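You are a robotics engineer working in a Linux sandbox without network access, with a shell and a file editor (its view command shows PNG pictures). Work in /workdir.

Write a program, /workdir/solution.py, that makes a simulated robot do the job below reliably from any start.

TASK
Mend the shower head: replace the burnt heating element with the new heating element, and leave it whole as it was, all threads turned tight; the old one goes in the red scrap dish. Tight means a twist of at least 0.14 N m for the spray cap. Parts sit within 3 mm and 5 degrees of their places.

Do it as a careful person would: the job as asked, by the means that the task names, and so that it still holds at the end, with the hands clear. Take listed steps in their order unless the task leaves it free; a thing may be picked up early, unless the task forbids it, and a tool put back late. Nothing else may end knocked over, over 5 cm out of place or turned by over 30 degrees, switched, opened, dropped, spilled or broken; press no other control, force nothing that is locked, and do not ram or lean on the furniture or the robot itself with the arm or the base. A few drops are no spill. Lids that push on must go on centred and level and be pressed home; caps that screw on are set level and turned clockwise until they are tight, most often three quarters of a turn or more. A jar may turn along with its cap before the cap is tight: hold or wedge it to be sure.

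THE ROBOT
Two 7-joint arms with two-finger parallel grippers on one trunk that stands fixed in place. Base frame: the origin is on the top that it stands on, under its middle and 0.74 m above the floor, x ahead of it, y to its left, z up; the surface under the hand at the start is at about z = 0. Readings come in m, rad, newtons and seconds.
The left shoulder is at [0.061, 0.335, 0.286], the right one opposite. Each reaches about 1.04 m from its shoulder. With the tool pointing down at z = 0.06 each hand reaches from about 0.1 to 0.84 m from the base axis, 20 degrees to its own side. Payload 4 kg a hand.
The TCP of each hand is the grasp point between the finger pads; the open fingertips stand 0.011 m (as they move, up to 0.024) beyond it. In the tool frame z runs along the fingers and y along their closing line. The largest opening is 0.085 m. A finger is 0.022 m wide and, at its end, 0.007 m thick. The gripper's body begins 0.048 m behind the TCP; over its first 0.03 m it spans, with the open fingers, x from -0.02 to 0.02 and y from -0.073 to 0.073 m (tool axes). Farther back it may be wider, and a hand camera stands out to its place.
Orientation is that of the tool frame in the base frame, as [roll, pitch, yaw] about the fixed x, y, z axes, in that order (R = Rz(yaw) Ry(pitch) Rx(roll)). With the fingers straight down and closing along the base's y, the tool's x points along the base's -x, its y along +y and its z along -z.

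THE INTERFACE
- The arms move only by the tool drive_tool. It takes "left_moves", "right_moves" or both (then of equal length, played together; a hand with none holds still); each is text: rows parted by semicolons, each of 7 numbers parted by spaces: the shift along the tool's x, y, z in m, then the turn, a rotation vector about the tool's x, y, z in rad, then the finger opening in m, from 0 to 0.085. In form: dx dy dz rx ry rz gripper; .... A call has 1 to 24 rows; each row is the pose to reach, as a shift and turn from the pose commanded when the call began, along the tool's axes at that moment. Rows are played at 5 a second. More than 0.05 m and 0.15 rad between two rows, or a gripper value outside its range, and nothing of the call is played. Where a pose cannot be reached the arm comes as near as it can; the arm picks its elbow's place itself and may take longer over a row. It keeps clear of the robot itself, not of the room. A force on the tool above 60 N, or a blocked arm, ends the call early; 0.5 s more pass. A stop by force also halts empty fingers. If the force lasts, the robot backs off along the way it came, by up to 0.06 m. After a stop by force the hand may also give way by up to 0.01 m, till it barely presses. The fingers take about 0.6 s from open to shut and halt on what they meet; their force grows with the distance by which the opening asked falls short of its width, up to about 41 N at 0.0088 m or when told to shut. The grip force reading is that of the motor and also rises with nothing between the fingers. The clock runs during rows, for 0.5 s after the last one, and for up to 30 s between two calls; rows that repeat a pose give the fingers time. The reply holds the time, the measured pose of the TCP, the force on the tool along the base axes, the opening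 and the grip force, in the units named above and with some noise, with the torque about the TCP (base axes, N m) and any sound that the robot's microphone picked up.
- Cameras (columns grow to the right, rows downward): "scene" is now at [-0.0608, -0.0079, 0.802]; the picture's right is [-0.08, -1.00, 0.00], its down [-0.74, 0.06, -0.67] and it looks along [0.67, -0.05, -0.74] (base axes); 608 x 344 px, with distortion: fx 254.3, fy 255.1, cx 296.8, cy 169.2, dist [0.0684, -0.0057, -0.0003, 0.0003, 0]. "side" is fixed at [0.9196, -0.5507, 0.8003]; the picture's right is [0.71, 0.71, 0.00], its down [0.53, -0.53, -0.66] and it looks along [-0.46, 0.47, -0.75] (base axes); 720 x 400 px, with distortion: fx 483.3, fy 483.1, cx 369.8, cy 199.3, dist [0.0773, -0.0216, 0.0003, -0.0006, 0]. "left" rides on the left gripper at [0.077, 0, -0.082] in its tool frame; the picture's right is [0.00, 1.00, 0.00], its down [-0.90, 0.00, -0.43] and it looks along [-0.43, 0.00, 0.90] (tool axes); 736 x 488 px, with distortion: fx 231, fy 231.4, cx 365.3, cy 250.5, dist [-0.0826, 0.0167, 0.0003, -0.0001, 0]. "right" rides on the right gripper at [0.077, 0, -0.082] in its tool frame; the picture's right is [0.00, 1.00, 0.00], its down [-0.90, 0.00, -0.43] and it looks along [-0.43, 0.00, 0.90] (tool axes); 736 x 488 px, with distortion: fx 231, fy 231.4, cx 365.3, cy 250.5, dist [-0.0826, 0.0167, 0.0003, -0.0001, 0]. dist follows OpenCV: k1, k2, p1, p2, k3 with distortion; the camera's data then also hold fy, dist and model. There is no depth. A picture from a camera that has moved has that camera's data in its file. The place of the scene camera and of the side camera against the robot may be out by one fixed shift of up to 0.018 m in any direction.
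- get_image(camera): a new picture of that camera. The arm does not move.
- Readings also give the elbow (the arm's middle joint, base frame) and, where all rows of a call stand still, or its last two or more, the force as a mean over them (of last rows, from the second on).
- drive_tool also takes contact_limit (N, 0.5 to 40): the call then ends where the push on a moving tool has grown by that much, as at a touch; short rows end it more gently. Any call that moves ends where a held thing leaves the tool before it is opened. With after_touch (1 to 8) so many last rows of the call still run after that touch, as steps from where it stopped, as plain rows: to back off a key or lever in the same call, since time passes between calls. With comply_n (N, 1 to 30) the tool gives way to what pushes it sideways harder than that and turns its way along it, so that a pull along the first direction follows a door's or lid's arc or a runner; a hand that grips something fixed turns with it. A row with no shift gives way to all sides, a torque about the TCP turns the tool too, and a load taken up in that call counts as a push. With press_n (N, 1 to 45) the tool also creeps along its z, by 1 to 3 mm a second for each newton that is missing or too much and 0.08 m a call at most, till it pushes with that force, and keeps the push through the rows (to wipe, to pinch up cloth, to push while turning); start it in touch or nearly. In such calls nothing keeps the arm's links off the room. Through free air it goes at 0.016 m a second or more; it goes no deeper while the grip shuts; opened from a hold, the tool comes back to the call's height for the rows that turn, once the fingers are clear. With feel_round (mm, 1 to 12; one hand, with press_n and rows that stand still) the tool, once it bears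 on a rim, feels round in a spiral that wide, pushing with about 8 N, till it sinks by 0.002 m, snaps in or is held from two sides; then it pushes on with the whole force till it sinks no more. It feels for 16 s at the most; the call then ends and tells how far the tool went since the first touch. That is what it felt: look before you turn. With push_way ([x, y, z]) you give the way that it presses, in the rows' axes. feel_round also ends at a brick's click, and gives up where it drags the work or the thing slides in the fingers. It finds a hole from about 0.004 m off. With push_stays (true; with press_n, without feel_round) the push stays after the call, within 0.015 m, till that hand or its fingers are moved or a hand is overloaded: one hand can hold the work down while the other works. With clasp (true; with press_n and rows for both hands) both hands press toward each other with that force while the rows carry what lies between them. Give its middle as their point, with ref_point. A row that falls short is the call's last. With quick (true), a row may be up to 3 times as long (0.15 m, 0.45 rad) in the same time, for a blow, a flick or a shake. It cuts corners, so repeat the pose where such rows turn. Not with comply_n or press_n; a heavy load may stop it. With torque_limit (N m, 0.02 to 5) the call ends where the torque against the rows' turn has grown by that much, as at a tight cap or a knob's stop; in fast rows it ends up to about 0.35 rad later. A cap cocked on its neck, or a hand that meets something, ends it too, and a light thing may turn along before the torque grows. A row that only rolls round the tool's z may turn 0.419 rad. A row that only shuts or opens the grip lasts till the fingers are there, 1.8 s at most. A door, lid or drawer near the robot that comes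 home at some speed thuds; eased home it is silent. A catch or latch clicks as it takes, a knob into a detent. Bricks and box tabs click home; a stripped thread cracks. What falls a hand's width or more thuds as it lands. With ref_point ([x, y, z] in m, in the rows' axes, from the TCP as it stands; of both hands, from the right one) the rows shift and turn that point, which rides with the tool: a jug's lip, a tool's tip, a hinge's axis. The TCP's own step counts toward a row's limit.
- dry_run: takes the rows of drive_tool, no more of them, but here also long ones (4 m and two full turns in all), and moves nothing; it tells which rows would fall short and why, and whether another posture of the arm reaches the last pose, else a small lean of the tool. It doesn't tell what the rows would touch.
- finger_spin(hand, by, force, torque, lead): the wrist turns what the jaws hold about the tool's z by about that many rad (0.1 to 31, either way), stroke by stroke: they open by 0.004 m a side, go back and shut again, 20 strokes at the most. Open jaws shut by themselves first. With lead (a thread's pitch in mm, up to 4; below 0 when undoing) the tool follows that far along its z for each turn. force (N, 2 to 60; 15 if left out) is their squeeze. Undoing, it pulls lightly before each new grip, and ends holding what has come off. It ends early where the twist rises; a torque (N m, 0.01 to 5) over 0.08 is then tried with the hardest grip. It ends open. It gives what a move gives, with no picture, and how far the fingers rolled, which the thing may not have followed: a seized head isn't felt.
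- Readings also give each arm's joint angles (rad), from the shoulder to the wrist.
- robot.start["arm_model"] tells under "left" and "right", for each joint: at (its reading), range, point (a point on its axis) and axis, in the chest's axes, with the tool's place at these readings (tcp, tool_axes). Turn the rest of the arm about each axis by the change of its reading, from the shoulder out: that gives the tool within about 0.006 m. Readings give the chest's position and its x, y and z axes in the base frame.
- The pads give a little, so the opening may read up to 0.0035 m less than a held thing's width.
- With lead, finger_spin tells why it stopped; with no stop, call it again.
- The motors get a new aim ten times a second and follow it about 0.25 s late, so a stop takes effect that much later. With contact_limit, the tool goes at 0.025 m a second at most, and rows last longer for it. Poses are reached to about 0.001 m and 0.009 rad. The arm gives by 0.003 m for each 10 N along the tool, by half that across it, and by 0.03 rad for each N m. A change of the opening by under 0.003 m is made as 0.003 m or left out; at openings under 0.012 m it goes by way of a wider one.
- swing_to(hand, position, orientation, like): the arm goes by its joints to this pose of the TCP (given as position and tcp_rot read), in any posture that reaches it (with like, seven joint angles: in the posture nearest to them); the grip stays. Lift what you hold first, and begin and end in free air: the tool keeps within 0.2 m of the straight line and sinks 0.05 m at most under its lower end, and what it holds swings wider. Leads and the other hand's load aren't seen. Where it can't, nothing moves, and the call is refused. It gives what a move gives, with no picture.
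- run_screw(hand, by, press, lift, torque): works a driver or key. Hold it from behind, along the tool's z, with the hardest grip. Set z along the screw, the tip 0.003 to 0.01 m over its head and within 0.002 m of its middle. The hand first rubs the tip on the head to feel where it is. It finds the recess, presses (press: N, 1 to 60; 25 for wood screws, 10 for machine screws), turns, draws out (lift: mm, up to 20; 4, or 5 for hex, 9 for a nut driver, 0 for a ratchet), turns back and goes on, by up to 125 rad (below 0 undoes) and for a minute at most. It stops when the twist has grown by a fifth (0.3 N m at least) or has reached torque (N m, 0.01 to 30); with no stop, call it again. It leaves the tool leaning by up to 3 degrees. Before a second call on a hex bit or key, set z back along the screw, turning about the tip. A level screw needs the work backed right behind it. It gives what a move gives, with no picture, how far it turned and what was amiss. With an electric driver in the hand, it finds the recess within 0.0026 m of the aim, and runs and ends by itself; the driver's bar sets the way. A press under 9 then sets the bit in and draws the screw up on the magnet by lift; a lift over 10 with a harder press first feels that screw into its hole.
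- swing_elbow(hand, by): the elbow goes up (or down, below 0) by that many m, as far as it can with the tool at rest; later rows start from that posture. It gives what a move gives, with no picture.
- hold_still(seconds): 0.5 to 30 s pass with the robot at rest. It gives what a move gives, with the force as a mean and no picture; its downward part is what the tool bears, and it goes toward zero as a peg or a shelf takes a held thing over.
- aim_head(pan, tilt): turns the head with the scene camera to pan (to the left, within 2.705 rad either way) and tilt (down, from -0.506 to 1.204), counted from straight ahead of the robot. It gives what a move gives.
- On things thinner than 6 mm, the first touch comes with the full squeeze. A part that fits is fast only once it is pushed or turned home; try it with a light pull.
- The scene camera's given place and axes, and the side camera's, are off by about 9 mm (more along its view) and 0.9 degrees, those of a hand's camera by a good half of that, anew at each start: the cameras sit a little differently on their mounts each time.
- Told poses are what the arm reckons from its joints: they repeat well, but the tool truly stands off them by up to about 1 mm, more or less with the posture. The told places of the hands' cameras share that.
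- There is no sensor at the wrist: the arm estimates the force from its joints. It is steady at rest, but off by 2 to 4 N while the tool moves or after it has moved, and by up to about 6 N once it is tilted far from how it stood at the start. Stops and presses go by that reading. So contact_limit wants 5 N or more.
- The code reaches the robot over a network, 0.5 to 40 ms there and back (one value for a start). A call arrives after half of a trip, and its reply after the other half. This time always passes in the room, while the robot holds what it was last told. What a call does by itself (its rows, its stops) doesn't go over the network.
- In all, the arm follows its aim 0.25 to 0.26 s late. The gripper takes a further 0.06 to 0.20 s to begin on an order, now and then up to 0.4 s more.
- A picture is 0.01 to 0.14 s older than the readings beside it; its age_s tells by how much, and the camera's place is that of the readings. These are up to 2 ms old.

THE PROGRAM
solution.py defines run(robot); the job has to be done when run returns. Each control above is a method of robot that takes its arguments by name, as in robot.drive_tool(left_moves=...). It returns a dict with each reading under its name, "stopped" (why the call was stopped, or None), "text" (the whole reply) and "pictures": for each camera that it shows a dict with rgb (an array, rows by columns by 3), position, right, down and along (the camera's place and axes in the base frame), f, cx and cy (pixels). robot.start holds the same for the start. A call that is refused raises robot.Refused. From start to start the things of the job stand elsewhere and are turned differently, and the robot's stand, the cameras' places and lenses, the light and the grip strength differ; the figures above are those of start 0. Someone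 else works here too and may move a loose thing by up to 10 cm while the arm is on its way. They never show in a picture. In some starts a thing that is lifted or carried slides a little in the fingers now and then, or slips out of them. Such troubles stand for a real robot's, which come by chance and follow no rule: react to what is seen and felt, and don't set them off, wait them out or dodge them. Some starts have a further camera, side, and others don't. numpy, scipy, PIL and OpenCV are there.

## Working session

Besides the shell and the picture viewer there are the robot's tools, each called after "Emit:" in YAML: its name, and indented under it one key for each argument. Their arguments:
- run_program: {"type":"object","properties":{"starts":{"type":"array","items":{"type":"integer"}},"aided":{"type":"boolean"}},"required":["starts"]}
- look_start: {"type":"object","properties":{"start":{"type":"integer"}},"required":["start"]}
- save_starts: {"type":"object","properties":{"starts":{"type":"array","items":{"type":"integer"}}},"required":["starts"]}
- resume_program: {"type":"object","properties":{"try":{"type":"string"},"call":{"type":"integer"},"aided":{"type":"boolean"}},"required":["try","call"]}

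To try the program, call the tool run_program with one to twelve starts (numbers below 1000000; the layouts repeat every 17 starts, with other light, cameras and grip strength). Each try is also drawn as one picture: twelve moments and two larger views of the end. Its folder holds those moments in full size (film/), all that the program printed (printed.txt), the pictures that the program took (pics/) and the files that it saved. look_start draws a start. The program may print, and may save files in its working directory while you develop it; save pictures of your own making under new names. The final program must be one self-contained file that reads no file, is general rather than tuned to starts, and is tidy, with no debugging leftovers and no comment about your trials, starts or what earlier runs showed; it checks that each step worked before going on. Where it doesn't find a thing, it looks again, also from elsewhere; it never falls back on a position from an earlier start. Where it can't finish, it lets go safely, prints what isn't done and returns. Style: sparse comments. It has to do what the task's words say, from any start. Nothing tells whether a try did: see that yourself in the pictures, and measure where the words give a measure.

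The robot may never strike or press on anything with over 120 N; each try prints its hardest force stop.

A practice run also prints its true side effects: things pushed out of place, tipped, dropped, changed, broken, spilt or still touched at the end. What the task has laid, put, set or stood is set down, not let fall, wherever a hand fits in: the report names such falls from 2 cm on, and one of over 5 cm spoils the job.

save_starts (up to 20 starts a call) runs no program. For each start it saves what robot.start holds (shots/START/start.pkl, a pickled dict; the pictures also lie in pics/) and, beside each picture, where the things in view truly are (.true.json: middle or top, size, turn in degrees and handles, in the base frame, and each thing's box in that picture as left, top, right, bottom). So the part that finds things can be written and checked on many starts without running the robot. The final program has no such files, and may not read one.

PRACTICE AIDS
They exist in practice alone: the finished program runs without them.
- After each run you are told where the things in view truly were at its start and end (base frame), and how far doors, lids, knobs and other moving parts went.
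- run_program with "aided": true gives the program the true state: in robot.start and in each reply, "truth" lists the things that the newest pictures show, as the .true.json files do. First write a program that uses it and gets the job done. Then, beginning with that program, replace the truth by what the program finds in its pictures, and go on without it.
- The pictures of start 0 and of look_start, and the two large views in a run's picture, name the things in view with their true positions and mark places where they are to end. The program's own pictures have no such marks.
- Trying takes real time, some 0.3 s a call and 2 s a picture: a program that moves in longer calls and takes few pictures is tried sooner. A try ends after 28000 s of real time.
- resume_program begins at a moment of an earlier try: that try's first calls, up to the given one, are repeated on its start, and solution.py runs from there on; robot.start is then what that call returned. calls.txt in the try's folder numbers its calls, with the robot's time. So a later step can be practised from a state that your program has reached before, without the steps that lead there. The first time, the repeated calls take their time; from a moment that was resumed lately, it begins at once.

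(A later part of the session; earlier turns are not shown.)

```bash
cd /workdir/dev; ls -la . src; wc -l src/*.py; cat src/a_geom.py src/b_chain.py
```

```text
.:
total 136
drwxr-xr-x 3 agent agent 4096 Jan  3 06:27 .
drwxr-xr-x 8 agent agent 4096 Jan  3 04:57 ..
-rw-r--r-- 1 agent agent  783 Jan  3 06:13 aid.py
-rw-r--r-- 1 agent agent 4671 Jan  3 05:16 base.py
-rw-r--r-- 1 agent agent 2081 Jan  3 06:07 dbg.py
-rw-r--r-- 1 agent agent 1080 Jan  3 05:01 e1.py
-rw-r--r-- 1 agent agent 1071 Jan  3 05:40 e10.py
-rw-r--r-- 1 agent agent 1042 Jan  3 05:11 e2.py
-rw-r--r-- 1 agent agent  822 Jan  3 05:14 e3.py
-rw-r--r-- 1 agent agent  955 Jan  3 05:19 e4.py
-rw-r--r-- 1 agent agent  333 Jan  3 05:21 e5.py
-rw-r--r-- 1 agent agent  939 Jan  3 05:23 e6.py
-rw-r--r-- 1 agent agent 1644 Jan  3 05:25 e7.py
-rw-r--r-- 1 agent agent 1190 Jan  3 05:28 e8.py
-rw-r--r-- 1 agent agent 1108 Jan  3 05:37 e9.py
-rw-r--r-- 1 agent agent  552 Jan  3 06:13 ed.py
-rw-r--r-- 1 agent agent  292 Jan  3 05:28 h7.py
-rw-r--r-- 1 agent agent 1623 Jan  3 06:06 lg.py
-rw-r--r-- 1 agent agent 4861 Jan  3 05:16 model.py
-rw-r--r-- 1 agent agent 1106 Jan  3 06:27 off.py
-rw-r--r-- 1 agent agent  948 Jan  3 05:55 s1.py
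drwxr-xr-x 2 agent agent 4096 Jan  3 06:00 src
-rw-r--r-- 1 agent agent  917 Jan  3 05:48 t1.py
-rw-r--r-- 1 agent agent  465 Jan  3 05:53 t2.py
-rw-r--r-- 1 agent agent 1205 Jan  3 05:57 t3.py
-rw-r--r-- 1 agent agent 1808 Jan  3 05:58 t4.py
-rw-r--r-- 1 agent agent  177 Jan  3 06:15 t5.py
-rw-r--r-- 1 agent agent  693 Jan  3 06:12 t6.py
-rw-r--r-- 1 agent agent  587 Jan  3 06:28 t7.py
-rw-r--r-- 1 agent agent 1249 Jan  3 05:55 util.py
-rw-r--r-- 1 agent agent 1273 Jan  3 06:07 x.py

src:
total 72
drwxr-xr-x 2 agent agent  4096 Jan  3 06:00 .
drwxr-xr-x 3 agent agent  4096 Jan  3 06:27 ..
-rw-r--r-- 1 agent agent  1281 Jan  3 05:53 a_geom.py
-rw-r--r-- 1 agent agent  5994 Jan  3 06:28 b_chain.py
-rw-r--r-- 1 agent agent  4643 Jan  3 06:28 c_view.py
-rw-r--r-- 1 agent agent  3628 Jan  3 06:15 d_space.py
-rw-r--r-- 1 agent agent 13205 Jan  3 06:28 e_arm.py
-rw-r--r-- 1 agent agent  3833 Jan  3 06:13 f_things.py
-rw-r--r-- 1 agent agent 18337 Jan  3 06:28 h_job.py
   54 src/a_geom.py
  104 src/b_chain.py
   87 src/c_view.py
   67 src/d_space.py
  259 src/e_arm.py
   96 src/f_things.py
  363 src/h_job.py
 1030 total
"""Replaces the burnt heating element of a shower head with two arms."""
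from itertools import product

import cv2
import numpy as np
from scipy import ndimage
from scipy.optimize import least_squares
from scipy.sparse.csgraph import dijkstra
from scipy.spatial.distance import cdist
from scipy.spatial.transform import Rotation

PI = np.pi
UP = np.array([0.0, 0.0, 1.0])
norm = np.linalg.norm


class Trouble(Exception):
    """A step did not work."""


def wrap(angle, period=2 * PI):
    return (angle + period / 2) % period - period / 2


def around(count):
    return np.arange(count) * 2 * PI / count


def heading(angle):
    return np.stack([np.cos(angle), np.sin(angle), np.zeros_like(angle, float)], -1)


def azimuth(vector):
    return np.arctan2(vector[..., 1], vector[..., 0])


def at_height(point, z):
    return np.array([point[0], point[1], z])


def turn(vector):
    return Rotation.from_rotvec(vector).as_matrix()


def turn_vector(rotation):
    return Rotation.from_matrix(rotation).as_rotvec()


def downward(yaw, lean=0.0, toward=0.0):
    """Fingers down, camera side at `yaw`, the wrist leaning to the azimuth `toward`."""
    level = np.column_stack([heading(yaw), heading(yaw - PI / 2), -UP])
    return turn(lean * heading(toward + PI / 2)) @ level


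class Chain:
    """Kinematics of one arm, for many postures at once."""

    def __init__(self, start, side):
        model = start['arm_model'][side]
        chest, origin = np.array(start['chest axes']), np.array(start['chest position'])
        self.at, self.limits = np.array(model['at']), np.array(model['range'])
        self.points = model['point'] @ chest + origin
        self.axes = model['axis'] @ chest
        self.tcp = model['tcp'] @ chest + origin
        self.tool = turn(turn_vector((model['tool_axes'] @ chest).T))
        tcp, self.straight, points, axes = (v[0] for v in self.forward(np.zeros((1, 7))))
        self.shoulder = at_height(points[0], points[1, 2])
        self.signs = np.sign(axes.sum(1))
        self.lengths = np.diff([*points[1::2, 2], tcp[2]])
        self.offsets = np.diff(points[[0, 2, 5], 1])

    def forward(self, joints):
        rotation, shift = np.tile(np.eye(3), (len(joints), 1, 1)), 0
        points, axes = [], []
        for point, axis, angle in zip(self.points, self.axes, (joints - self.at).T):
            points.append(rotation @ point + shift)
            axes.append(rotation @ axis)
            rotation = rotation @ turn(np.outer(angle, axis))
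            shift = points[-1] - rotation @ point
        return rotation @ self.tcp + shift, rotation @ self.tool, np.stack(points, 1), np.stack(axes, 1)

    def inverse(self, position, rotation, swivel):
        """Elbow-up postures with the upper arm rolled by `swivel`; NaN where there is none."""
        (upper, fore, hand), (side, back) = self.lengths, self.offsets
        wrist = position - hand * rotation[:, :, 2] - self.shoulder
        cos, sin = np.cos(swivel), np.sin(swivel)
        rest = (wrist ** 2).sum(1) - upper ** 2 - fore ** 2 - side ** 2 - back ** 2 - 2 * side * back * cos
        bend = rest / (2 * fore * np.hypot(upper, side * sin))
        elbow = np.arccos(bend.clip(-1, 1)) + np.arctan2(side * sin, upper)
        out = fore * np.sin(elbow)
        across = side + out * sin + back * cos
        ahead = np.sqrt(((wrist[:, :2] ** 2).sum(1) - across ** 2).clip(0))
        pitch = np.arctan2(ahead, wrist[:, 2]) - np.arctan2(out * cos - back * sin, upper + fore * np.cos(elbow))
        first = np.column_stack([azimuth(wrist) - np.arctan2(across, ahead), pitch, swivel])
        forearm = Rotation.from_euler('ZYZ', first).as_matrix() @ turn(np.outer(elbow, [0, 1, 0]))
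        m = forearm.transpose(0, 2, 1) @ rotation @ self.straight.T
        last = [azimuth(m[:, :, 2]), np.arccos(m[:, 2, 2].clip(-1, 1)), np.arctan2(m[:, 2, 1], -m[:, 2, 0])]
        joints = wrap(np.column_stack([first, elbow, *last]) * self.signs)
        joints[(abs(bend) > 1) | (ahead == 0)] = np.nan
        return joints

    def rolled(self, joints, step, count):
        """The postures that the drive passes while it turns the tool about the vertical."""
        path = [joints]
        for _ in range(count):
            tcp, _, points, axes = (v[0] for v in self.forward(path[-1][None]))
            jacobian = np.hstack([np.cross(axes, tcp - points), axes]).T
            path.append(path[-1] + np.linalg.pinv(jacobian)[:, 5] * step)

    def slack(self, joints):
        """Angle to the nearest joint limit, stretched elbow or straight wrist."""
        free = np.minimum(joints - self.limits[:, 0], self.limits[:, 1] - joints).min(1)
        return np.nan_to_num(np.min([free, 1.4 - joints[:, 1], joints[:, 3] - 0.3, joints[:, 5] - 0.2], 0), nan=-1)

    def spheres(self, joints, on_tool):
        """Centres and radii of spheres that cover the arm, from its post to the tool."""
        tcp, rotation, points, axes = self.forward(joints)
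        shoulder, elbow, wrist = points[:, 1], points[:, 3], points[:, 5]
        links = [(np.broadcast_to(at_height(self.shoulder, z), tcp.shape), 0.05) for z in (0.03, 0.08, 0.13, 0.18, 0.23)]
        bulge = 0.028 * np.sign(self.offsets[0]) * axes[:, 1]
        links += [(shoulder - 0.6 * bulge, 0.05)]
        links += [(shoulder + k * (elbow - shoulder) + bulge, 0.048) for k in np.linspace(0, 0.24, 5)]
        links += [(shoulder + k * (elbow - shoulder), 0.055) for k in np.linspace(0.34, 0.87, 5)]
        links += [(elbow + k * axes[:, 3], 0.052) for k in (-0.026, 0.026)]
        links += [(elbow + k * (wrist - elbow), 0.05) for k in (0.2, 0.4, 0.6, 0.8)]
        links += [(wrist + k * axes[:, 5], 0.043) for k in (-0.02, 0.02)]
        hand = tcp[:, None] + on_tool[:, :3] @ rotation.transpose(0, 2, 1)
        centres = np.concatenate([np.stack([c for c, _ in links], 1), hand], 1)
        return centres, np.r_[[r for _, r in links], on_tool[:, 3]]


SHOULDER, UPPER_ARM, ELBOW, HAND = 6, 11, 16, 24  # where these groups of spheres begin


def fingertip(opening):
    return np.interp(opening, [0, 0.044, 0.07, 0.085], [0.0245, 0.022, 0.017, 0.011])


def hand_spheres(opening):
    """Spheres in the tool frame; the last four are the fingers."""
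    spheres = [(0, 0, z, 0.044) for z in (-0.26, -0.22, -0.18, -0.14, -0.1)]
    spheres += [(0.085, y, -0.097, 0.022) for y in (-0.04, -0.013, 0.013, 0.04)] + [(0.05, 0, -0.135, 0.03)]
    half, tip = opening / 2, fingertip(opening)
    jaw = [(0.03 + 0.56 * half, -0.06, 0.024), (0.016 + half, tip - 0.052, 0.02),
           (0.003 + half, tip - 0.028, 0.012), (0.002 + half, tip - 0.009, 0.011)]
    return np.array(spheres + [(0, side * y, z, r) for y, z, r in jaw for side in (-1, 1)])


def finger_cover(opening):
    """Spheres in the tool frame that cover what the hand's camera sees of its own gripper."""
    half, tip = opening / 2, fingertip(opening)
    knees = [(half + 0.004, tip - 0.006, 0.0125), (half + 0.008, tip - 0.036, 0.016), (half + 0.015, tip - 0.05, 0.024),
             (0.04 + 0.45 * half, -0.075, 0.026), (0, -0.075, 0.042)]
    spheres = np.concatenate([np.linspace(a, b, 6) for a, b in zip(knees, knees[1:])])
    return np.array([(0, side * y, z, r) for y, z, r in spheres for side in (-1, 1)])
```

```bash
cd /workdir/dev; cat src/c_view.py src/d_space.py
```

```text
class View:
    """A picture with the pose of its camera."""

    def __init__(self, picture, blockers):
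        self.rgb = picture['rgb'].astype(np.float32)
        red, green, blue = np.log(cv2.GaussianBlur(self.rgb, (0, 0), 1) + 4).transpose(2, 0, 1)
        self.warmth, self.green, self.light = red - blue, green - (red + blue) / 2, (red + green + blue) / 3
        self.blockers = blockers
        self.told = np.array(picture['position']), turn(turn_vector(np.column_stack([picture[k] for k in ('right', 'down', 'along')])))
        self.position, self.axes = self.told
        self.focal = np.array([picture['f'], picture.get('fy', picture['f'])])
        self.centre = np.array([picture['cx'], picture['cy']])
        self.dist = picture.get('dist', [0] * 5)
        self.size = np.array(self.rgb.shape[1::-1])

    def mount(self, error):
        """Corrects the told pose by a shift and a turn in the camera's own axes."""
        position, axes = self.told
        self.position, self.axes = position + axes @ error[:3], axes @ turn(error[3:])
        return self

    def project(self, points):
        """Pixels of points, and whether they lie in the picture."""
        local = (points - self.position) @ self.axes
        depth = np.maximum(local[..., 2], 1e-3)
        x, y = (local[..., 0] / depth).clip(-3, 3), (local[..., 1] / depth).clip(-3, 3)
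        k1, k2, p1, p2, k3 = self.dist
        r2 = x * x + y * y
        gain = 1 + r2 * (k1 + r2 * (k2 + r2 * k3)) + 2 * p1 * y + 2 * p2 * x
        pixels = np.stack([x * gain + p2 * r2, y * gain + p1 * r2], -1) * self.focal + self.centre
        inside = (depth > 0.01) & (r2 < 6) & (pixels >= 0).all(-1) & (pixels <= self.size - 1).all(-1)
        return pixels, inside

    def sample(self, image, points):
        pixels, inside = self.project(points)
        return ndimage.map_coordinates(image.astype(np.float32), [pixels[..., 1], pixels[..., 0]], order=1) * inside

    def sees(self, points):
        """Whether points are in the picture and not behind an arm."""
        rays = points.reshape(-1, 3) - self.position
        length = norm(rays, axis=1, keepdims=True)
        centres = self.blockers[0] - self.position
        along = rays / length @ centres.T
        hidden = (along > 0) & (along < length) & ((centres ** 2).sum(1) - along ** 2 < self.blockers[1] ** 2)
        return self.project(points)[1] & ~hidden.any(1).reshape(points.shape[:-1])

    def learn_table(self, points):
        """Takes the table's warmth and brightness from points that mostly lie on it."""
        points = points[self.sample((self.warmth > 0.25) & (abs(self.green - 0.05) < 0.1), points) > 0.99]
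        known = len(points) > 10
        self.wood = np.median(self.sample(self.warmth, points)) if known else 0.45
        self.lit = np.median(self.sample(self.light, points)) if known else np.median(self.light)
        return self

    def mask(self, colour):
        warmth, green, light = self.warmth - self.wood, self.green, self.light - self.lit
        pale = (self.warmth < 0.55 * self.wood) & (abs(green) < 0.13)
        return {'red': lambda: (green < -0.2) & (warmth > 0),
                'green': lambda: (green > 0.22) & (warmth < 0),
                'white': lambda: pale & (light > -0.35) & (warmth > -0.48),
                'black': lambda: (warmth < -0.15) & (light < -0.55),
                'wood': lambda: (self.warmth > 0.68 * self.wood) & (warmth < 0.22) & (abs(green - 0.05) < 0.1),
                'backdrop': lambda: (self.warmth > 0.68 * self.wood) | (green > 0.13)}[colour]()

    def spots(self, colour, radius, near, within):
        """How well each place at the height of `near` fits a round patch of a colour."""
        cell = max(radius / 8, 0.002)
        grid = plane(near, within + 2 * radius, cell)
        patch = self.sample(self.mask(colour), grid)
        patch[patch > 0] *= self.sees(grid[patch > 0])
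        r = norm(plane(np.zeros(3), 2 * radius, cell), axis=2) / radius
        inner, outer = r < 1, (r > 1.5) & (r < 1.9)
        score = cv2.filter2D(patch, -1, inner / inner.sum() - outer / outer.sum())
        return grid, ndimage.gaussian_filter(score, 2) * (norm(grid - near, axis=2) < within)


def plane(centre, reach, cell):
    steps = cell * np.arange(-int(reach / cell), int(reach / cell) + 1)
    return centre + np.stack(np.meshgrid(steps, steps, [0], indexing='ij'), -1)[:, :, 0]


def best_spot(views, colour, radius, near, within):
    grids, scores = zip(*[view.spots(colour, radius, near, within) for view in views])
    score = np.max(scores, 0)
    return grids[0].reshape(-1, 3)[score.argmax()], score.max()


class Space:
    """The room round the robot. What no camera has looked through counts as taken."""

    CELL, ORIGIN, SHAPE = 0.015, np.array([-0.6, -1.2, 0.0]), (122, 161, 44)
    CEILING, OVERHANG, LOW = 0.48, 0.38, 0.045

    def __init__(self):
        self.grid = self.ORIGIN + self.CELL * np.moveaxis(np.indices(self.SHAPE), 0, -1)
        self.ground = self.grid[:, :, 0]
        self.taken = self.grid[..., 2] <= self.CEILING
        self.wood, self.plain = np.zeros((2, *self.SHAPE[:2]))
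        self.things = []
        self.refresh()

    def refresh(self):
        level = int(self.OVERHANG / self.CELL)
        self.taken[..., level:] = np.logical_and.accumulate(self.taken[..., level:], 2)
        labels, _ = ndimage.label(self.taken)
        self.taken &= np.isin(labels, labels[..., :3]) | large_parts(self.taken, 400)
        self.field = self.CELL * (ndimage.distance_transform_edt(~self.taken) - ndimage.distance_transform_edt(self.taken))

    def carve(self, view, doubt, shower):
        """Frees what lies in front of table, floor, flat things and shower, less `doubt` pixels."""
        backdrop = view.mask('backdrop').astype(np.uint8)
        outline = [at_height(shower, z) + r * heading(around(16)) for r, z in ((0.135, 0.02), (0.075, 0.11))]
        pixels, inside = view.project(np.concatenate(outline))
        if inside.any():
            cv2.fillConvexPoly(backdrop, cv2.convexHull(pixels[inside].astype(np.int32)), 1)
        backdrop = large_parts(cv2.morphologyEx(backdrop, cv2.MORPH_CLOSE, np.ones((3, 3))), 2500)
        backdrop = cv2.distanceTransform(backdrop.astype(np.uint8), cv2.DIST_L2, 3) > doubt
        self.taken[self.taken] = view.sample(backdrop, self.grid[self.taken]) < 0.5
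        # The table's grain runs one way, while the floor is speckled.
        speckle = view.sample(cv2.blur(np.sqrt(abs(cv2.cornerMinEigenVal(view.light, 5))), (5, 5)), self.ground)
        wood = view.sample(view.mask('wood'), self.ground) > 0.99
        if wood.any():
            self.wood += wood
            self.plain += wood & (speckle < np.sqrt(np.percentile(speckle[wood], [10, 80]).prod()).clip(0.011, 0.016))

    def table(self):
        """For each ground cell, the distances to the table's edge and to whatever lies on it."""
        plain = ndimage.binary_opening(self.plain > 0.55 * self.wood, iterations=2)
        labels, _ = ndimage.label(plain)
        near = np.min([norm(self.ground - at_height(t.position, 0), axis=2) for t in self.things], 0) < 0.2
        cells = np.argwhere(plain & np.isin(labels, labels[near]) & large_parts(plain, 100))
        top = np.zeros(plain.shape, np.uint8)
        if len(cells):
            cv2.fillConvexPoly(top, cv2.convexHull(cells[:, ::-1].astype(np.int32)), 1)
        return [self.CELL * ndimage.distance_transform_edt(m) for m in (top, self.wood > 0)]

    def distance(self, points, touch):
        cells = np.moveaxis((points - self.ORIGIN) / self.CELL, -1, 0)
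        gap = ndimage.map_coordinates(self.field, cells, order=1, mode='nearest')
        if not touch:
            gap = np.minimum(gap, points[..., 2])
        for thing in self.things:
            if thing not in touch:
                for top, radius in thing.pillars():
                    aside, above = norm(points[..., :2] - top[:2], axis=-1) - radius, points[..., 2] - top[2]
                    gap = np.minimum(gap, np.hypot(aside.clip(0), above.clip(0)) + np.maximum(aside, above).clip(None, 0))
        return gap


def large_parts(mask, least):
    labels, _ = ndimage.label(mask)
    return (np.bincount(labels.ravel()) >= least)[labels] & (labels > 0)
```

```bash
cd /workdir/dev; cat src/e_arm.py src/f_things.py
```

```text
class Rig:
    """The robot with its latest readings."""

    def __init__(self, robot):
        self.robot, self.reading, self.heard = robot, dict(robot.start), ''
        self.space = Space()
        head = np.array(robot.start['pictures']['scene']['position'])
        self.mast = np.linspace(0.05 * UP, head, 16), np.r_[0.07, 0.06, [0.04] * 13, 0.1]
        self.arms = [Arm(self, side) for side in ('left', 'right')]
        self.arms[0].partner, self.arms[1].partner = self.arms[::-1]

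    def call(self, control, **arguments):
        reply = getattr(self.robot, control)(**arguments)
        self.reading.update(reply)
        self.heard += ''.join(line for line in reply['text'].splitlines() if line.startswith('heard'))
        return reply

    def look(self, camera):
        blockers = [self.mast] if camera != 'scene' else []
        for arm in self.arms:
            (centres,), radii = arm.spheres()
            if arm.side == camera:
                cover = finger_cover(arm.width)
                blockers += [(centres[:ELBOW], radii[:ELBOW]), (arm.position + cover[:, :3] @ arm.rotation.T, cover[:, 3])]
            else:
                blockers.append((centres, radii))
        return View(self.call('get_image', camera=camera)['pictures'][camera], [np.concatenate(v) for v in zip(*blockers)])


class Pose:
    def __init__(self, position, rotation, cost=0.0, swivel=0.0):
        self.position, self.rotation, self.cost, self.swivel = position, rotation, cost, swivel

    def raised(self, rise, back=0.0, out=0.0):
        """Higher up, back from the camera's side and drawn out along the fingers."""
        shift = rise * UP - back * heading(azimuth(self.rotation[..., 0])) - out * self.rotation[..., 2]
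        return Pose(self.position + shift, self.rotation, self.cost, self.swivel)


def shortest_path(cost, free):
    """From node 0 to node 1, testing only the edges of promising paths."""
    tested = set()
    for _ in range(900):
        onward = dijkstra(cost, indices=1, return_predecessors=True)[1]
        if onward[0] < 0:
            break
        path = [0]
        while path[-1] != 1:
            path.append(onward[path[-1]])
        blocked = False
        for a, b in set(zip(path, path[1:])) - tested:
            tested.add((a, b))
            if not free(a, b):
                cost[a, b] = cost[b, a] = np.inf
                blocked = True
        if not blocked:
            return path
    return None


class Arm:
    SWIVELS = (0.0, -0.45, 0.45, -0.9, 0.9)
    MARGIN = 0.018

    def __init__(self, rig, side):
        self.rig, self.side, self.chain = rig, side, Chain(rig.robot.start, side)
        self.partner = None
        self.opening = 0.085
        self.load = np.zeros((0, 4))
        self.ledge = np.zeros((0, 3))
        self.mount = np.zeros(6)
        self.random = np.random.default_rng(0)

    def read(self, name):
        return np.array(self.rig.reading[f'{self.side}_{name}'], float)

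    position = property(lambda self: self.read('position'))
    rotation = property(lambda self: Rotation.from_euler('xyz', self.read('tcp_rot')).as_matrix())
    yaw = property(lambda self: azimuth(self.rotation[:, 0]))
    joints = property(lambda self: self.read('joint angles'))
    width = property(lambda self: float(self.read('grip_width')))

    def look(self):
        return self.rig.look(self.side).mount(self.mount)

    def drive(self, rows, **options):
        text = '; '.join(' '.join(f'{v:.5f}' for v in [*row, self.opening]) for row in rows)
        return self.rig.call('drive_tool', **{f'{self.side}_moves': text}, **options)

    def move(self, position, rotation=None, step=0.03, spin=0.14, **options):
        """Goes straight to a pose; tells whether it was stopped on the way."""
        rotation = self.rotation if rotation is None else rotation
        for _ in range(4):
            way = np.r_[(position - self.position) @ self.rotation, turn_vector(self.rotation.T @ rotation)]
            count = int(max(norm(way[:3]) / step, norm(way[3:]) / spin)) + 1
            reply = self.drive([way * (k + 1) / count for k in range(min(count, 24))], **options)
            if reply['stopped'] or count <= 24:
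                break
        return bool(reply['stopped'])

    def settle(self, pose, tip=np.zeros(3)):
        """Goes straight to a pose and trims it till the point `tip` of the tool is in place."""
        self.move(pose.position, pose.rotation, step=0.02)
        for _ in range(4):
            miss = pose.position - self.position + (pose.rotation - self.rotation) @ tip
            if norm(miss * [1, 1, 0.5]) < 0.0003:
                return
            self.move(self.position + 0.75 * miss)
        if norm(miss) > 0.003:
            raise Trouble(f'the {self.side} hand does not reach its place')

    def grip(self, opening):
        self.opening = opening
        self.drive(np.zeros((2, 6)))
        return self.width

    def posture(self, pose):
        return self.chain.inverse(pose.position[None], pose.rotation[None], np.array([pose.swivel]))[0]

    def spheres(self, joints=None, opening=None):
        joints = self.joints if joints is None else joints
        on_tool = np.r_[hand_spheres(self.width if opening is None else opening), self.load]
        return self.chain.spheres(np.atleast_2d(joints), on_tool)

    def clearance(self, joints, opening=None, touch=(), beside=None):
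        """Least gap for each posture. Fingers and load may meet the things in `touch`."""
        centres, radii = self.spheres(joints, opening)
        tips = len(radii) - 4 - len(self.load)

        def apart(group, others, bulk):
            return (cdist(centres[:, group].reshape(-1, 3), others) - bulk).min(1).reshape(len(centres), -1) - radii[group]

        (others,), bulk = self.partner.spheres() if beside is None else beside
        own = norm(centres[:, HAND:, None] - centres[:, None, :ELBOW], axis=3) - radii[:ELBOW]
        gaps = [self.rig.space.distance(centres[:, ELBOW:tips], ()) - radii[ELBOW:tips],
                self.rig.space.distance(centres[:, tips:], touch) - radii[tips:],
                apart(slice(UPPER_ARM, tips if touch else None), others, bulk),
                apart(slice(UPPER_ARM, None), np.r_[others[:UPPER_ARM], self.rig.mast[0]], np.r_[bulk[:UPPER_ARM], self.rig.mast[1]]),
                own.min(2) - radii[HAND:]]
        if len(self.ledge):
            # The upper arm may come about as near to a ledge as it does when it turns upright.
            upright = norm((self.ledge - self.chain.shoulder)[:, :2], axis=1).min() - 0.081
            gaps.append(0.04 + 6 * (apart(slice(SHOULDER, ELBOW), self.ledge, 0) - min(upright, 0.025)))
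        return np.hstack(gaps).min(1)

    def note_ledge(self, views):
        """A dark top that shows beside the shoulder is taken to be at the worst height."""
        grid = plane(self.chain.shoulder + 0.04 * UP, 0.3, 0.005)
        seen = np.array([view.sees(grid) for view in views])
        dark = np.array([view.sample(cv2.blur(view.mask('black') * 1.0, (5, 5)), grid) > 0.5 for view in views])
        top = seen.any(0) & (dark | ~seen).all(0) & (self.rig.space.distance(grid, ()) < 0.02)
        top = large_parts(ndimage.binary_opening(top, np.ones((3, 3))), 500)
        self.ledge = grid[top & ~ndimage.binary_erosion(top)]

    def rank(self, poses, shifts=((0,),), **surroundings):
        """Those poses that the arm can take when raised by each of the shifts, the easiest first."""
        poses = [Pose(p.position, p.rotation, p.cost + 0.3 * abs(s), s) for p in poses for s in self.SWIVELS]
        for shift in shifts:
            if not poses:
                break
            batch = Pose(*map(np.array, zip(*[(p.position, p.rotation, p.cost, p.swivel) for p in poses]))).raised(*shift)
            joints = self.chain.inverse(batch.position, batch.rotation, batch.swivel)
            slack, gaps = self.chain.slack(joints), np.zeros(len(poses))
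            if (slack > 0.04).any():
                gaps[slack > 0.04] = self.clearance(joints[slack > 0.04], **surroundings)
            strain = 2 * (0.3 - slack).clip(0) + 1200 * (0.04 - gaps).clip(0) ** 2 + 0.03 * abs(joints - self.joints).max(1)
            for pose, cost in zip(poses, strain):
                pose.cost += cost / len(shifts)
            poses = [pose for pose, gap in zip(poses, gaps) if gap > 0.003]
        return sorted(poses, key=lambda pose: pose.cost)

    def choose(self, *options, **surroundings):
        ranked = self.rank(*options, **surroundings)
        if not ranked:
            raise Trouble(f'the {self.side} hand has no room to get there')
        return ranked[0]

    def stopovers(self, ends, count=700):
        """Random free postures round the way between two others."""
        uniform, normal = self.random.uniform, self.random.normal
        share = uniform(-0.5, 1.5, (count, 1)).clip(0, 1)
        between = ends[0] + share * (ends[1] - ends[0])
        if not len(self.load):
            between[::3, 0] = uniform(*np.sort(ends[:, 0]), count)[::3]
        position, rotation, _, _ = self.chain.forward(between)
        shift = uniform([-0.3, -0.3, 0], [0.3, 0.3, 0.4], (count, 3)) * uniform(0, 1, (count, 3))
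        spread = uniform(0.1, 1, (count, 1))
        twist = turn(spread ** 2 * normal(0, [0, 0, 1.0], (count, 3)))
        stops = self.chain.inverse(position + spread * shift, twist @ rotation, between[:, 2] * self.chain.signs[2])
        stops = stops[self.chain.slack(stops) > 0.06]
        return stops[self.clearance(stops) > 0.6 * self.MARGIN][:150] if len(stops) else stops

    def route(self, goal):
        """Postures between here and the goal that straight joint moves join without collision."""
        ends = np.array([self.joints, self.posture(goal)])
        gaps = self.clearance(ends)
        for margin in self.MARGIN * np.array([1, 1, 0.6, 0.6]):
            nodes = np.r_[ends, self.stopovers(ends)]
            tcp = self.chain.forward(nodes)[0]
            cost = cdist(tcp, tcp) + 0.06 * cdist(nodes, nodes) + 0.03

            def free(a, b):
                line = np.linspace(nodes[a], nodes[b], int(cost[a, b] / 0.012) + 2)
                need = np.minimum((gaps - 0.003 + 2 * margin * cdist(line, ends)).min(1), margin)
                return all((self.clearance(line[1::skip]) >= need[1::skip]).all() for skip in (6, 1))

            path = shortest_path(cost, free)
            if path:
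                return nodes[path[1:]]
        raise Trouble(f'the {self.side} arm finds no free way')

    def swing(self, joints, pose=None, splits=3):
        position, rotation = (pose.position, pose.rotation) if pose else (v[0] for v in self.chain.forward(joints[None])[:2])
        try:
            reply = self.rig.call('swing_to', hand=self.side, position=position.tolist(), like=joints.tolist(),
                                  orientation=Rotation.from_matrix(rotation).as_euler('xyz').tolist())
        except self.rig.robot.Refused:
            if not splits:
                raise Trouble(f'the {self.side} arm cannot swing there') from None
            self.swing((self.joints + joints) / 2, None, splits - 1)
            return self.swing(joints, pose, splits - 1)
        if reply['stopped']:
            raise Trouble(f'the {self.side} arm was stopped on its way')

    def go(self, pose):
        *stops, last = self.route(pose)
        for joints in stops:
            self.swing(joints)
        if abs(last - self.joints).max() < 0.2:
            self.move(pose.position, pose.rotation)
        else:
            self.swing(last, pose)

    def twist_room(self, sense, **surroundings):
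        """How far the tool can turn about the vertical from here, counter-clockwise for sense 1."""
        path = self.chain.rolled(self.joints, 0.05 * sense, 110)
        slack, gaps = self.chain.slack(path), self.clearance(path, **surroundings)
        fine = (slack >= min(0.08, slack[0] - 0.01)) & (gaps >= min(0.008, gaps[0] - 0.002))
        return 0.05 * (np.r_[fine, False].argmin() - 1)

    def twist(self, angle, pitch=0.0, step=0.3, **options):
        """Turns counter-clockwise and rises along a thread. Any push is built up first."""
        shares = np.linspace(0, 1, int(abs(angle) / step) + 2)[1:]
        shares = np.r_[np.zeros(4 if 'press_n' in options else 0), shares]
        return self.drive(np.outer(shares, [0, 0, -angle * pitch / (2 * PI), 0, 0, -angle]), **options)

    def rest_pose(self, angle=None):
        """High up with the upper arm upright, by default turned to the arm's own side."""
        angle = 1.2 * np.sign(self.chain.shoulder[1]) if angle is None else angle
        return Pose(at_height(self.chain.shoulder, 0.6) + 0.33 * heading(angle), downward(angle, 0.3, angle + PI))

    def rise(self):
        """Up and in from the start pose, before anything is known about the room."""
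        out = at_height(self.position - self.chain.shoulder, 0)
        self.move(at_height(self.position, max(self.position[2], 0.38)), step=0.045)
        self.move(at_height(self.chain.shoulder + out * min(1, 0.44 / norm(out)), 0.53),
                  turn(0.3 * heading(azimuth(out) - PI / 2)) @ self.rotation, step=0.045)


class Thing:
    """A thing on the table; `position` is the middle of its foot."""

    def __init__(self, name, colour, radius, height):
        self.name, self.colour, self.radius, self.height = name, colour, radius, height
        self.position, self.rotation = np.zeros(3), np.eye(3)

    yaw = property(lambda self: azimuth(self.rotation[:, 0]))
    middle = property(lambda self: self.position + self.rotation[:, 2] * self.height / 2)

    def stand(self, position, yaw):
        self.position, self.rotation = position, turn(yaw * UP)

    def pillars(self):
        """Tops and radii of upright cylinders that hold it."""
        return [(self.middle + UP * self.height / 2, self.radius)]


class Part(Thing):
    """`width` is gripped with the TCP `hold` above the foot; in the body the foot is at `seat`."""

    def __init__(self, name, colour, radius, height, width, hold, seat=0.0, snaps=False):
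        super().__init__(name, colour, radius, height)
        self.width, self.hold, self.seat, self.snaps = width, hold, seat, snaps
        self.opening = width + 0.024
        self.grasp = None

    def grasps(self, leans=(0.0,)):
        return [Pose(self.position + self.hold * UP, downward(yaw)) for yaw in around(24)]

    def span(self, rotation):
        return self.width

    def seat_yaws(self):
        return around(24)

    def tool_pose(self, position, rotation, cost=0.0):
        """Where the tool has to be to bring the held part to a pose."""
        tool = rotation @ self.grasp.rotation.T
        return Pose(position - tool @ self.grasp.position, tool, cost)

    def outline(self):
        """Centres of 1 cm spheres round its top and foot."""
        rings = np.concatenate([top + (radius - 0.008) * heading(around(8)) for top, radius in self.pillars()])
        return np.r_[rings - 0.009 * UP, rings * [1, 1, 0] + (self.position[2] + 0.009) * UP]


class Element(Part):
    def __init__(self, name, colour):
        super().__init__(name, colour, 0.014, 0.043, 0.014, 0.0535, 0.036, snaps=True)

    def grasps(self, leans=(0.0,)):
        poses = []
        for quarter, lean in product(range(4), leans):
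            yaw = self.yaw + quarter * PI / 2
            rotation = downward(yaw, lean, yaw + PI)
            position = self.position + (self.hold - 0.016) * UP - 0.016 * rotation[:, 2]
            poses.append(Pose(position, rotation, 2 * abs(lean) + 2 * bool(lean) + 0.3 * (quarter % 2)))
        return poses

    def span(self, rotation):
        return 0.02 if abs(rotation[:, 1] @ self.rotation[:, 0]) > 0.7 else self.width

    def seat_yaws(self):
        return around(2)


class Body(Part):
    """The shower head with the parts that are in it. It is carried by the knob of its cap."""

    PITCH, THREAD = 0.003, 3 * PI

    def __init__(self, parts):
        super().__init__('shower head', 'white', 0.06, 0.065, 0.044, 0.1185)
        self.parts = parts

    def stand(self, position, yaw):
        super().stand(position, yaw)
        for part in self.parts:
            part.stand(at_height(position, part.seat), yaw)

    def pillars(self):
        pipe_and_wires = [(self.position + self.rotation @ [x, 0, 0.035], 0.018) for x in (-0.11, -0.08, 0.07)]
        return super().pillars() + pipe_and_wires + [pillar for part in self.parts for pillar in part.pillars()]

    def rim_poses(self):
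        """Poses in which shut fingertips hook over the rim."""
        poses = []
        for side, lean, roll in product(around(18), (0.8, 1.0, 1.2), around(4)):
            rotation = downward(side + roll, lean, side)
            corner = -np.sign(rotation[2].round(3)) * [0.011, 0.007, fingertip(0) - 0.004]
            rim = at_height(self.position, self.height) + 0.05 * heading(side)
            poses.append(Pose(rim - rotation @ corner, rotation))
        return poses
```

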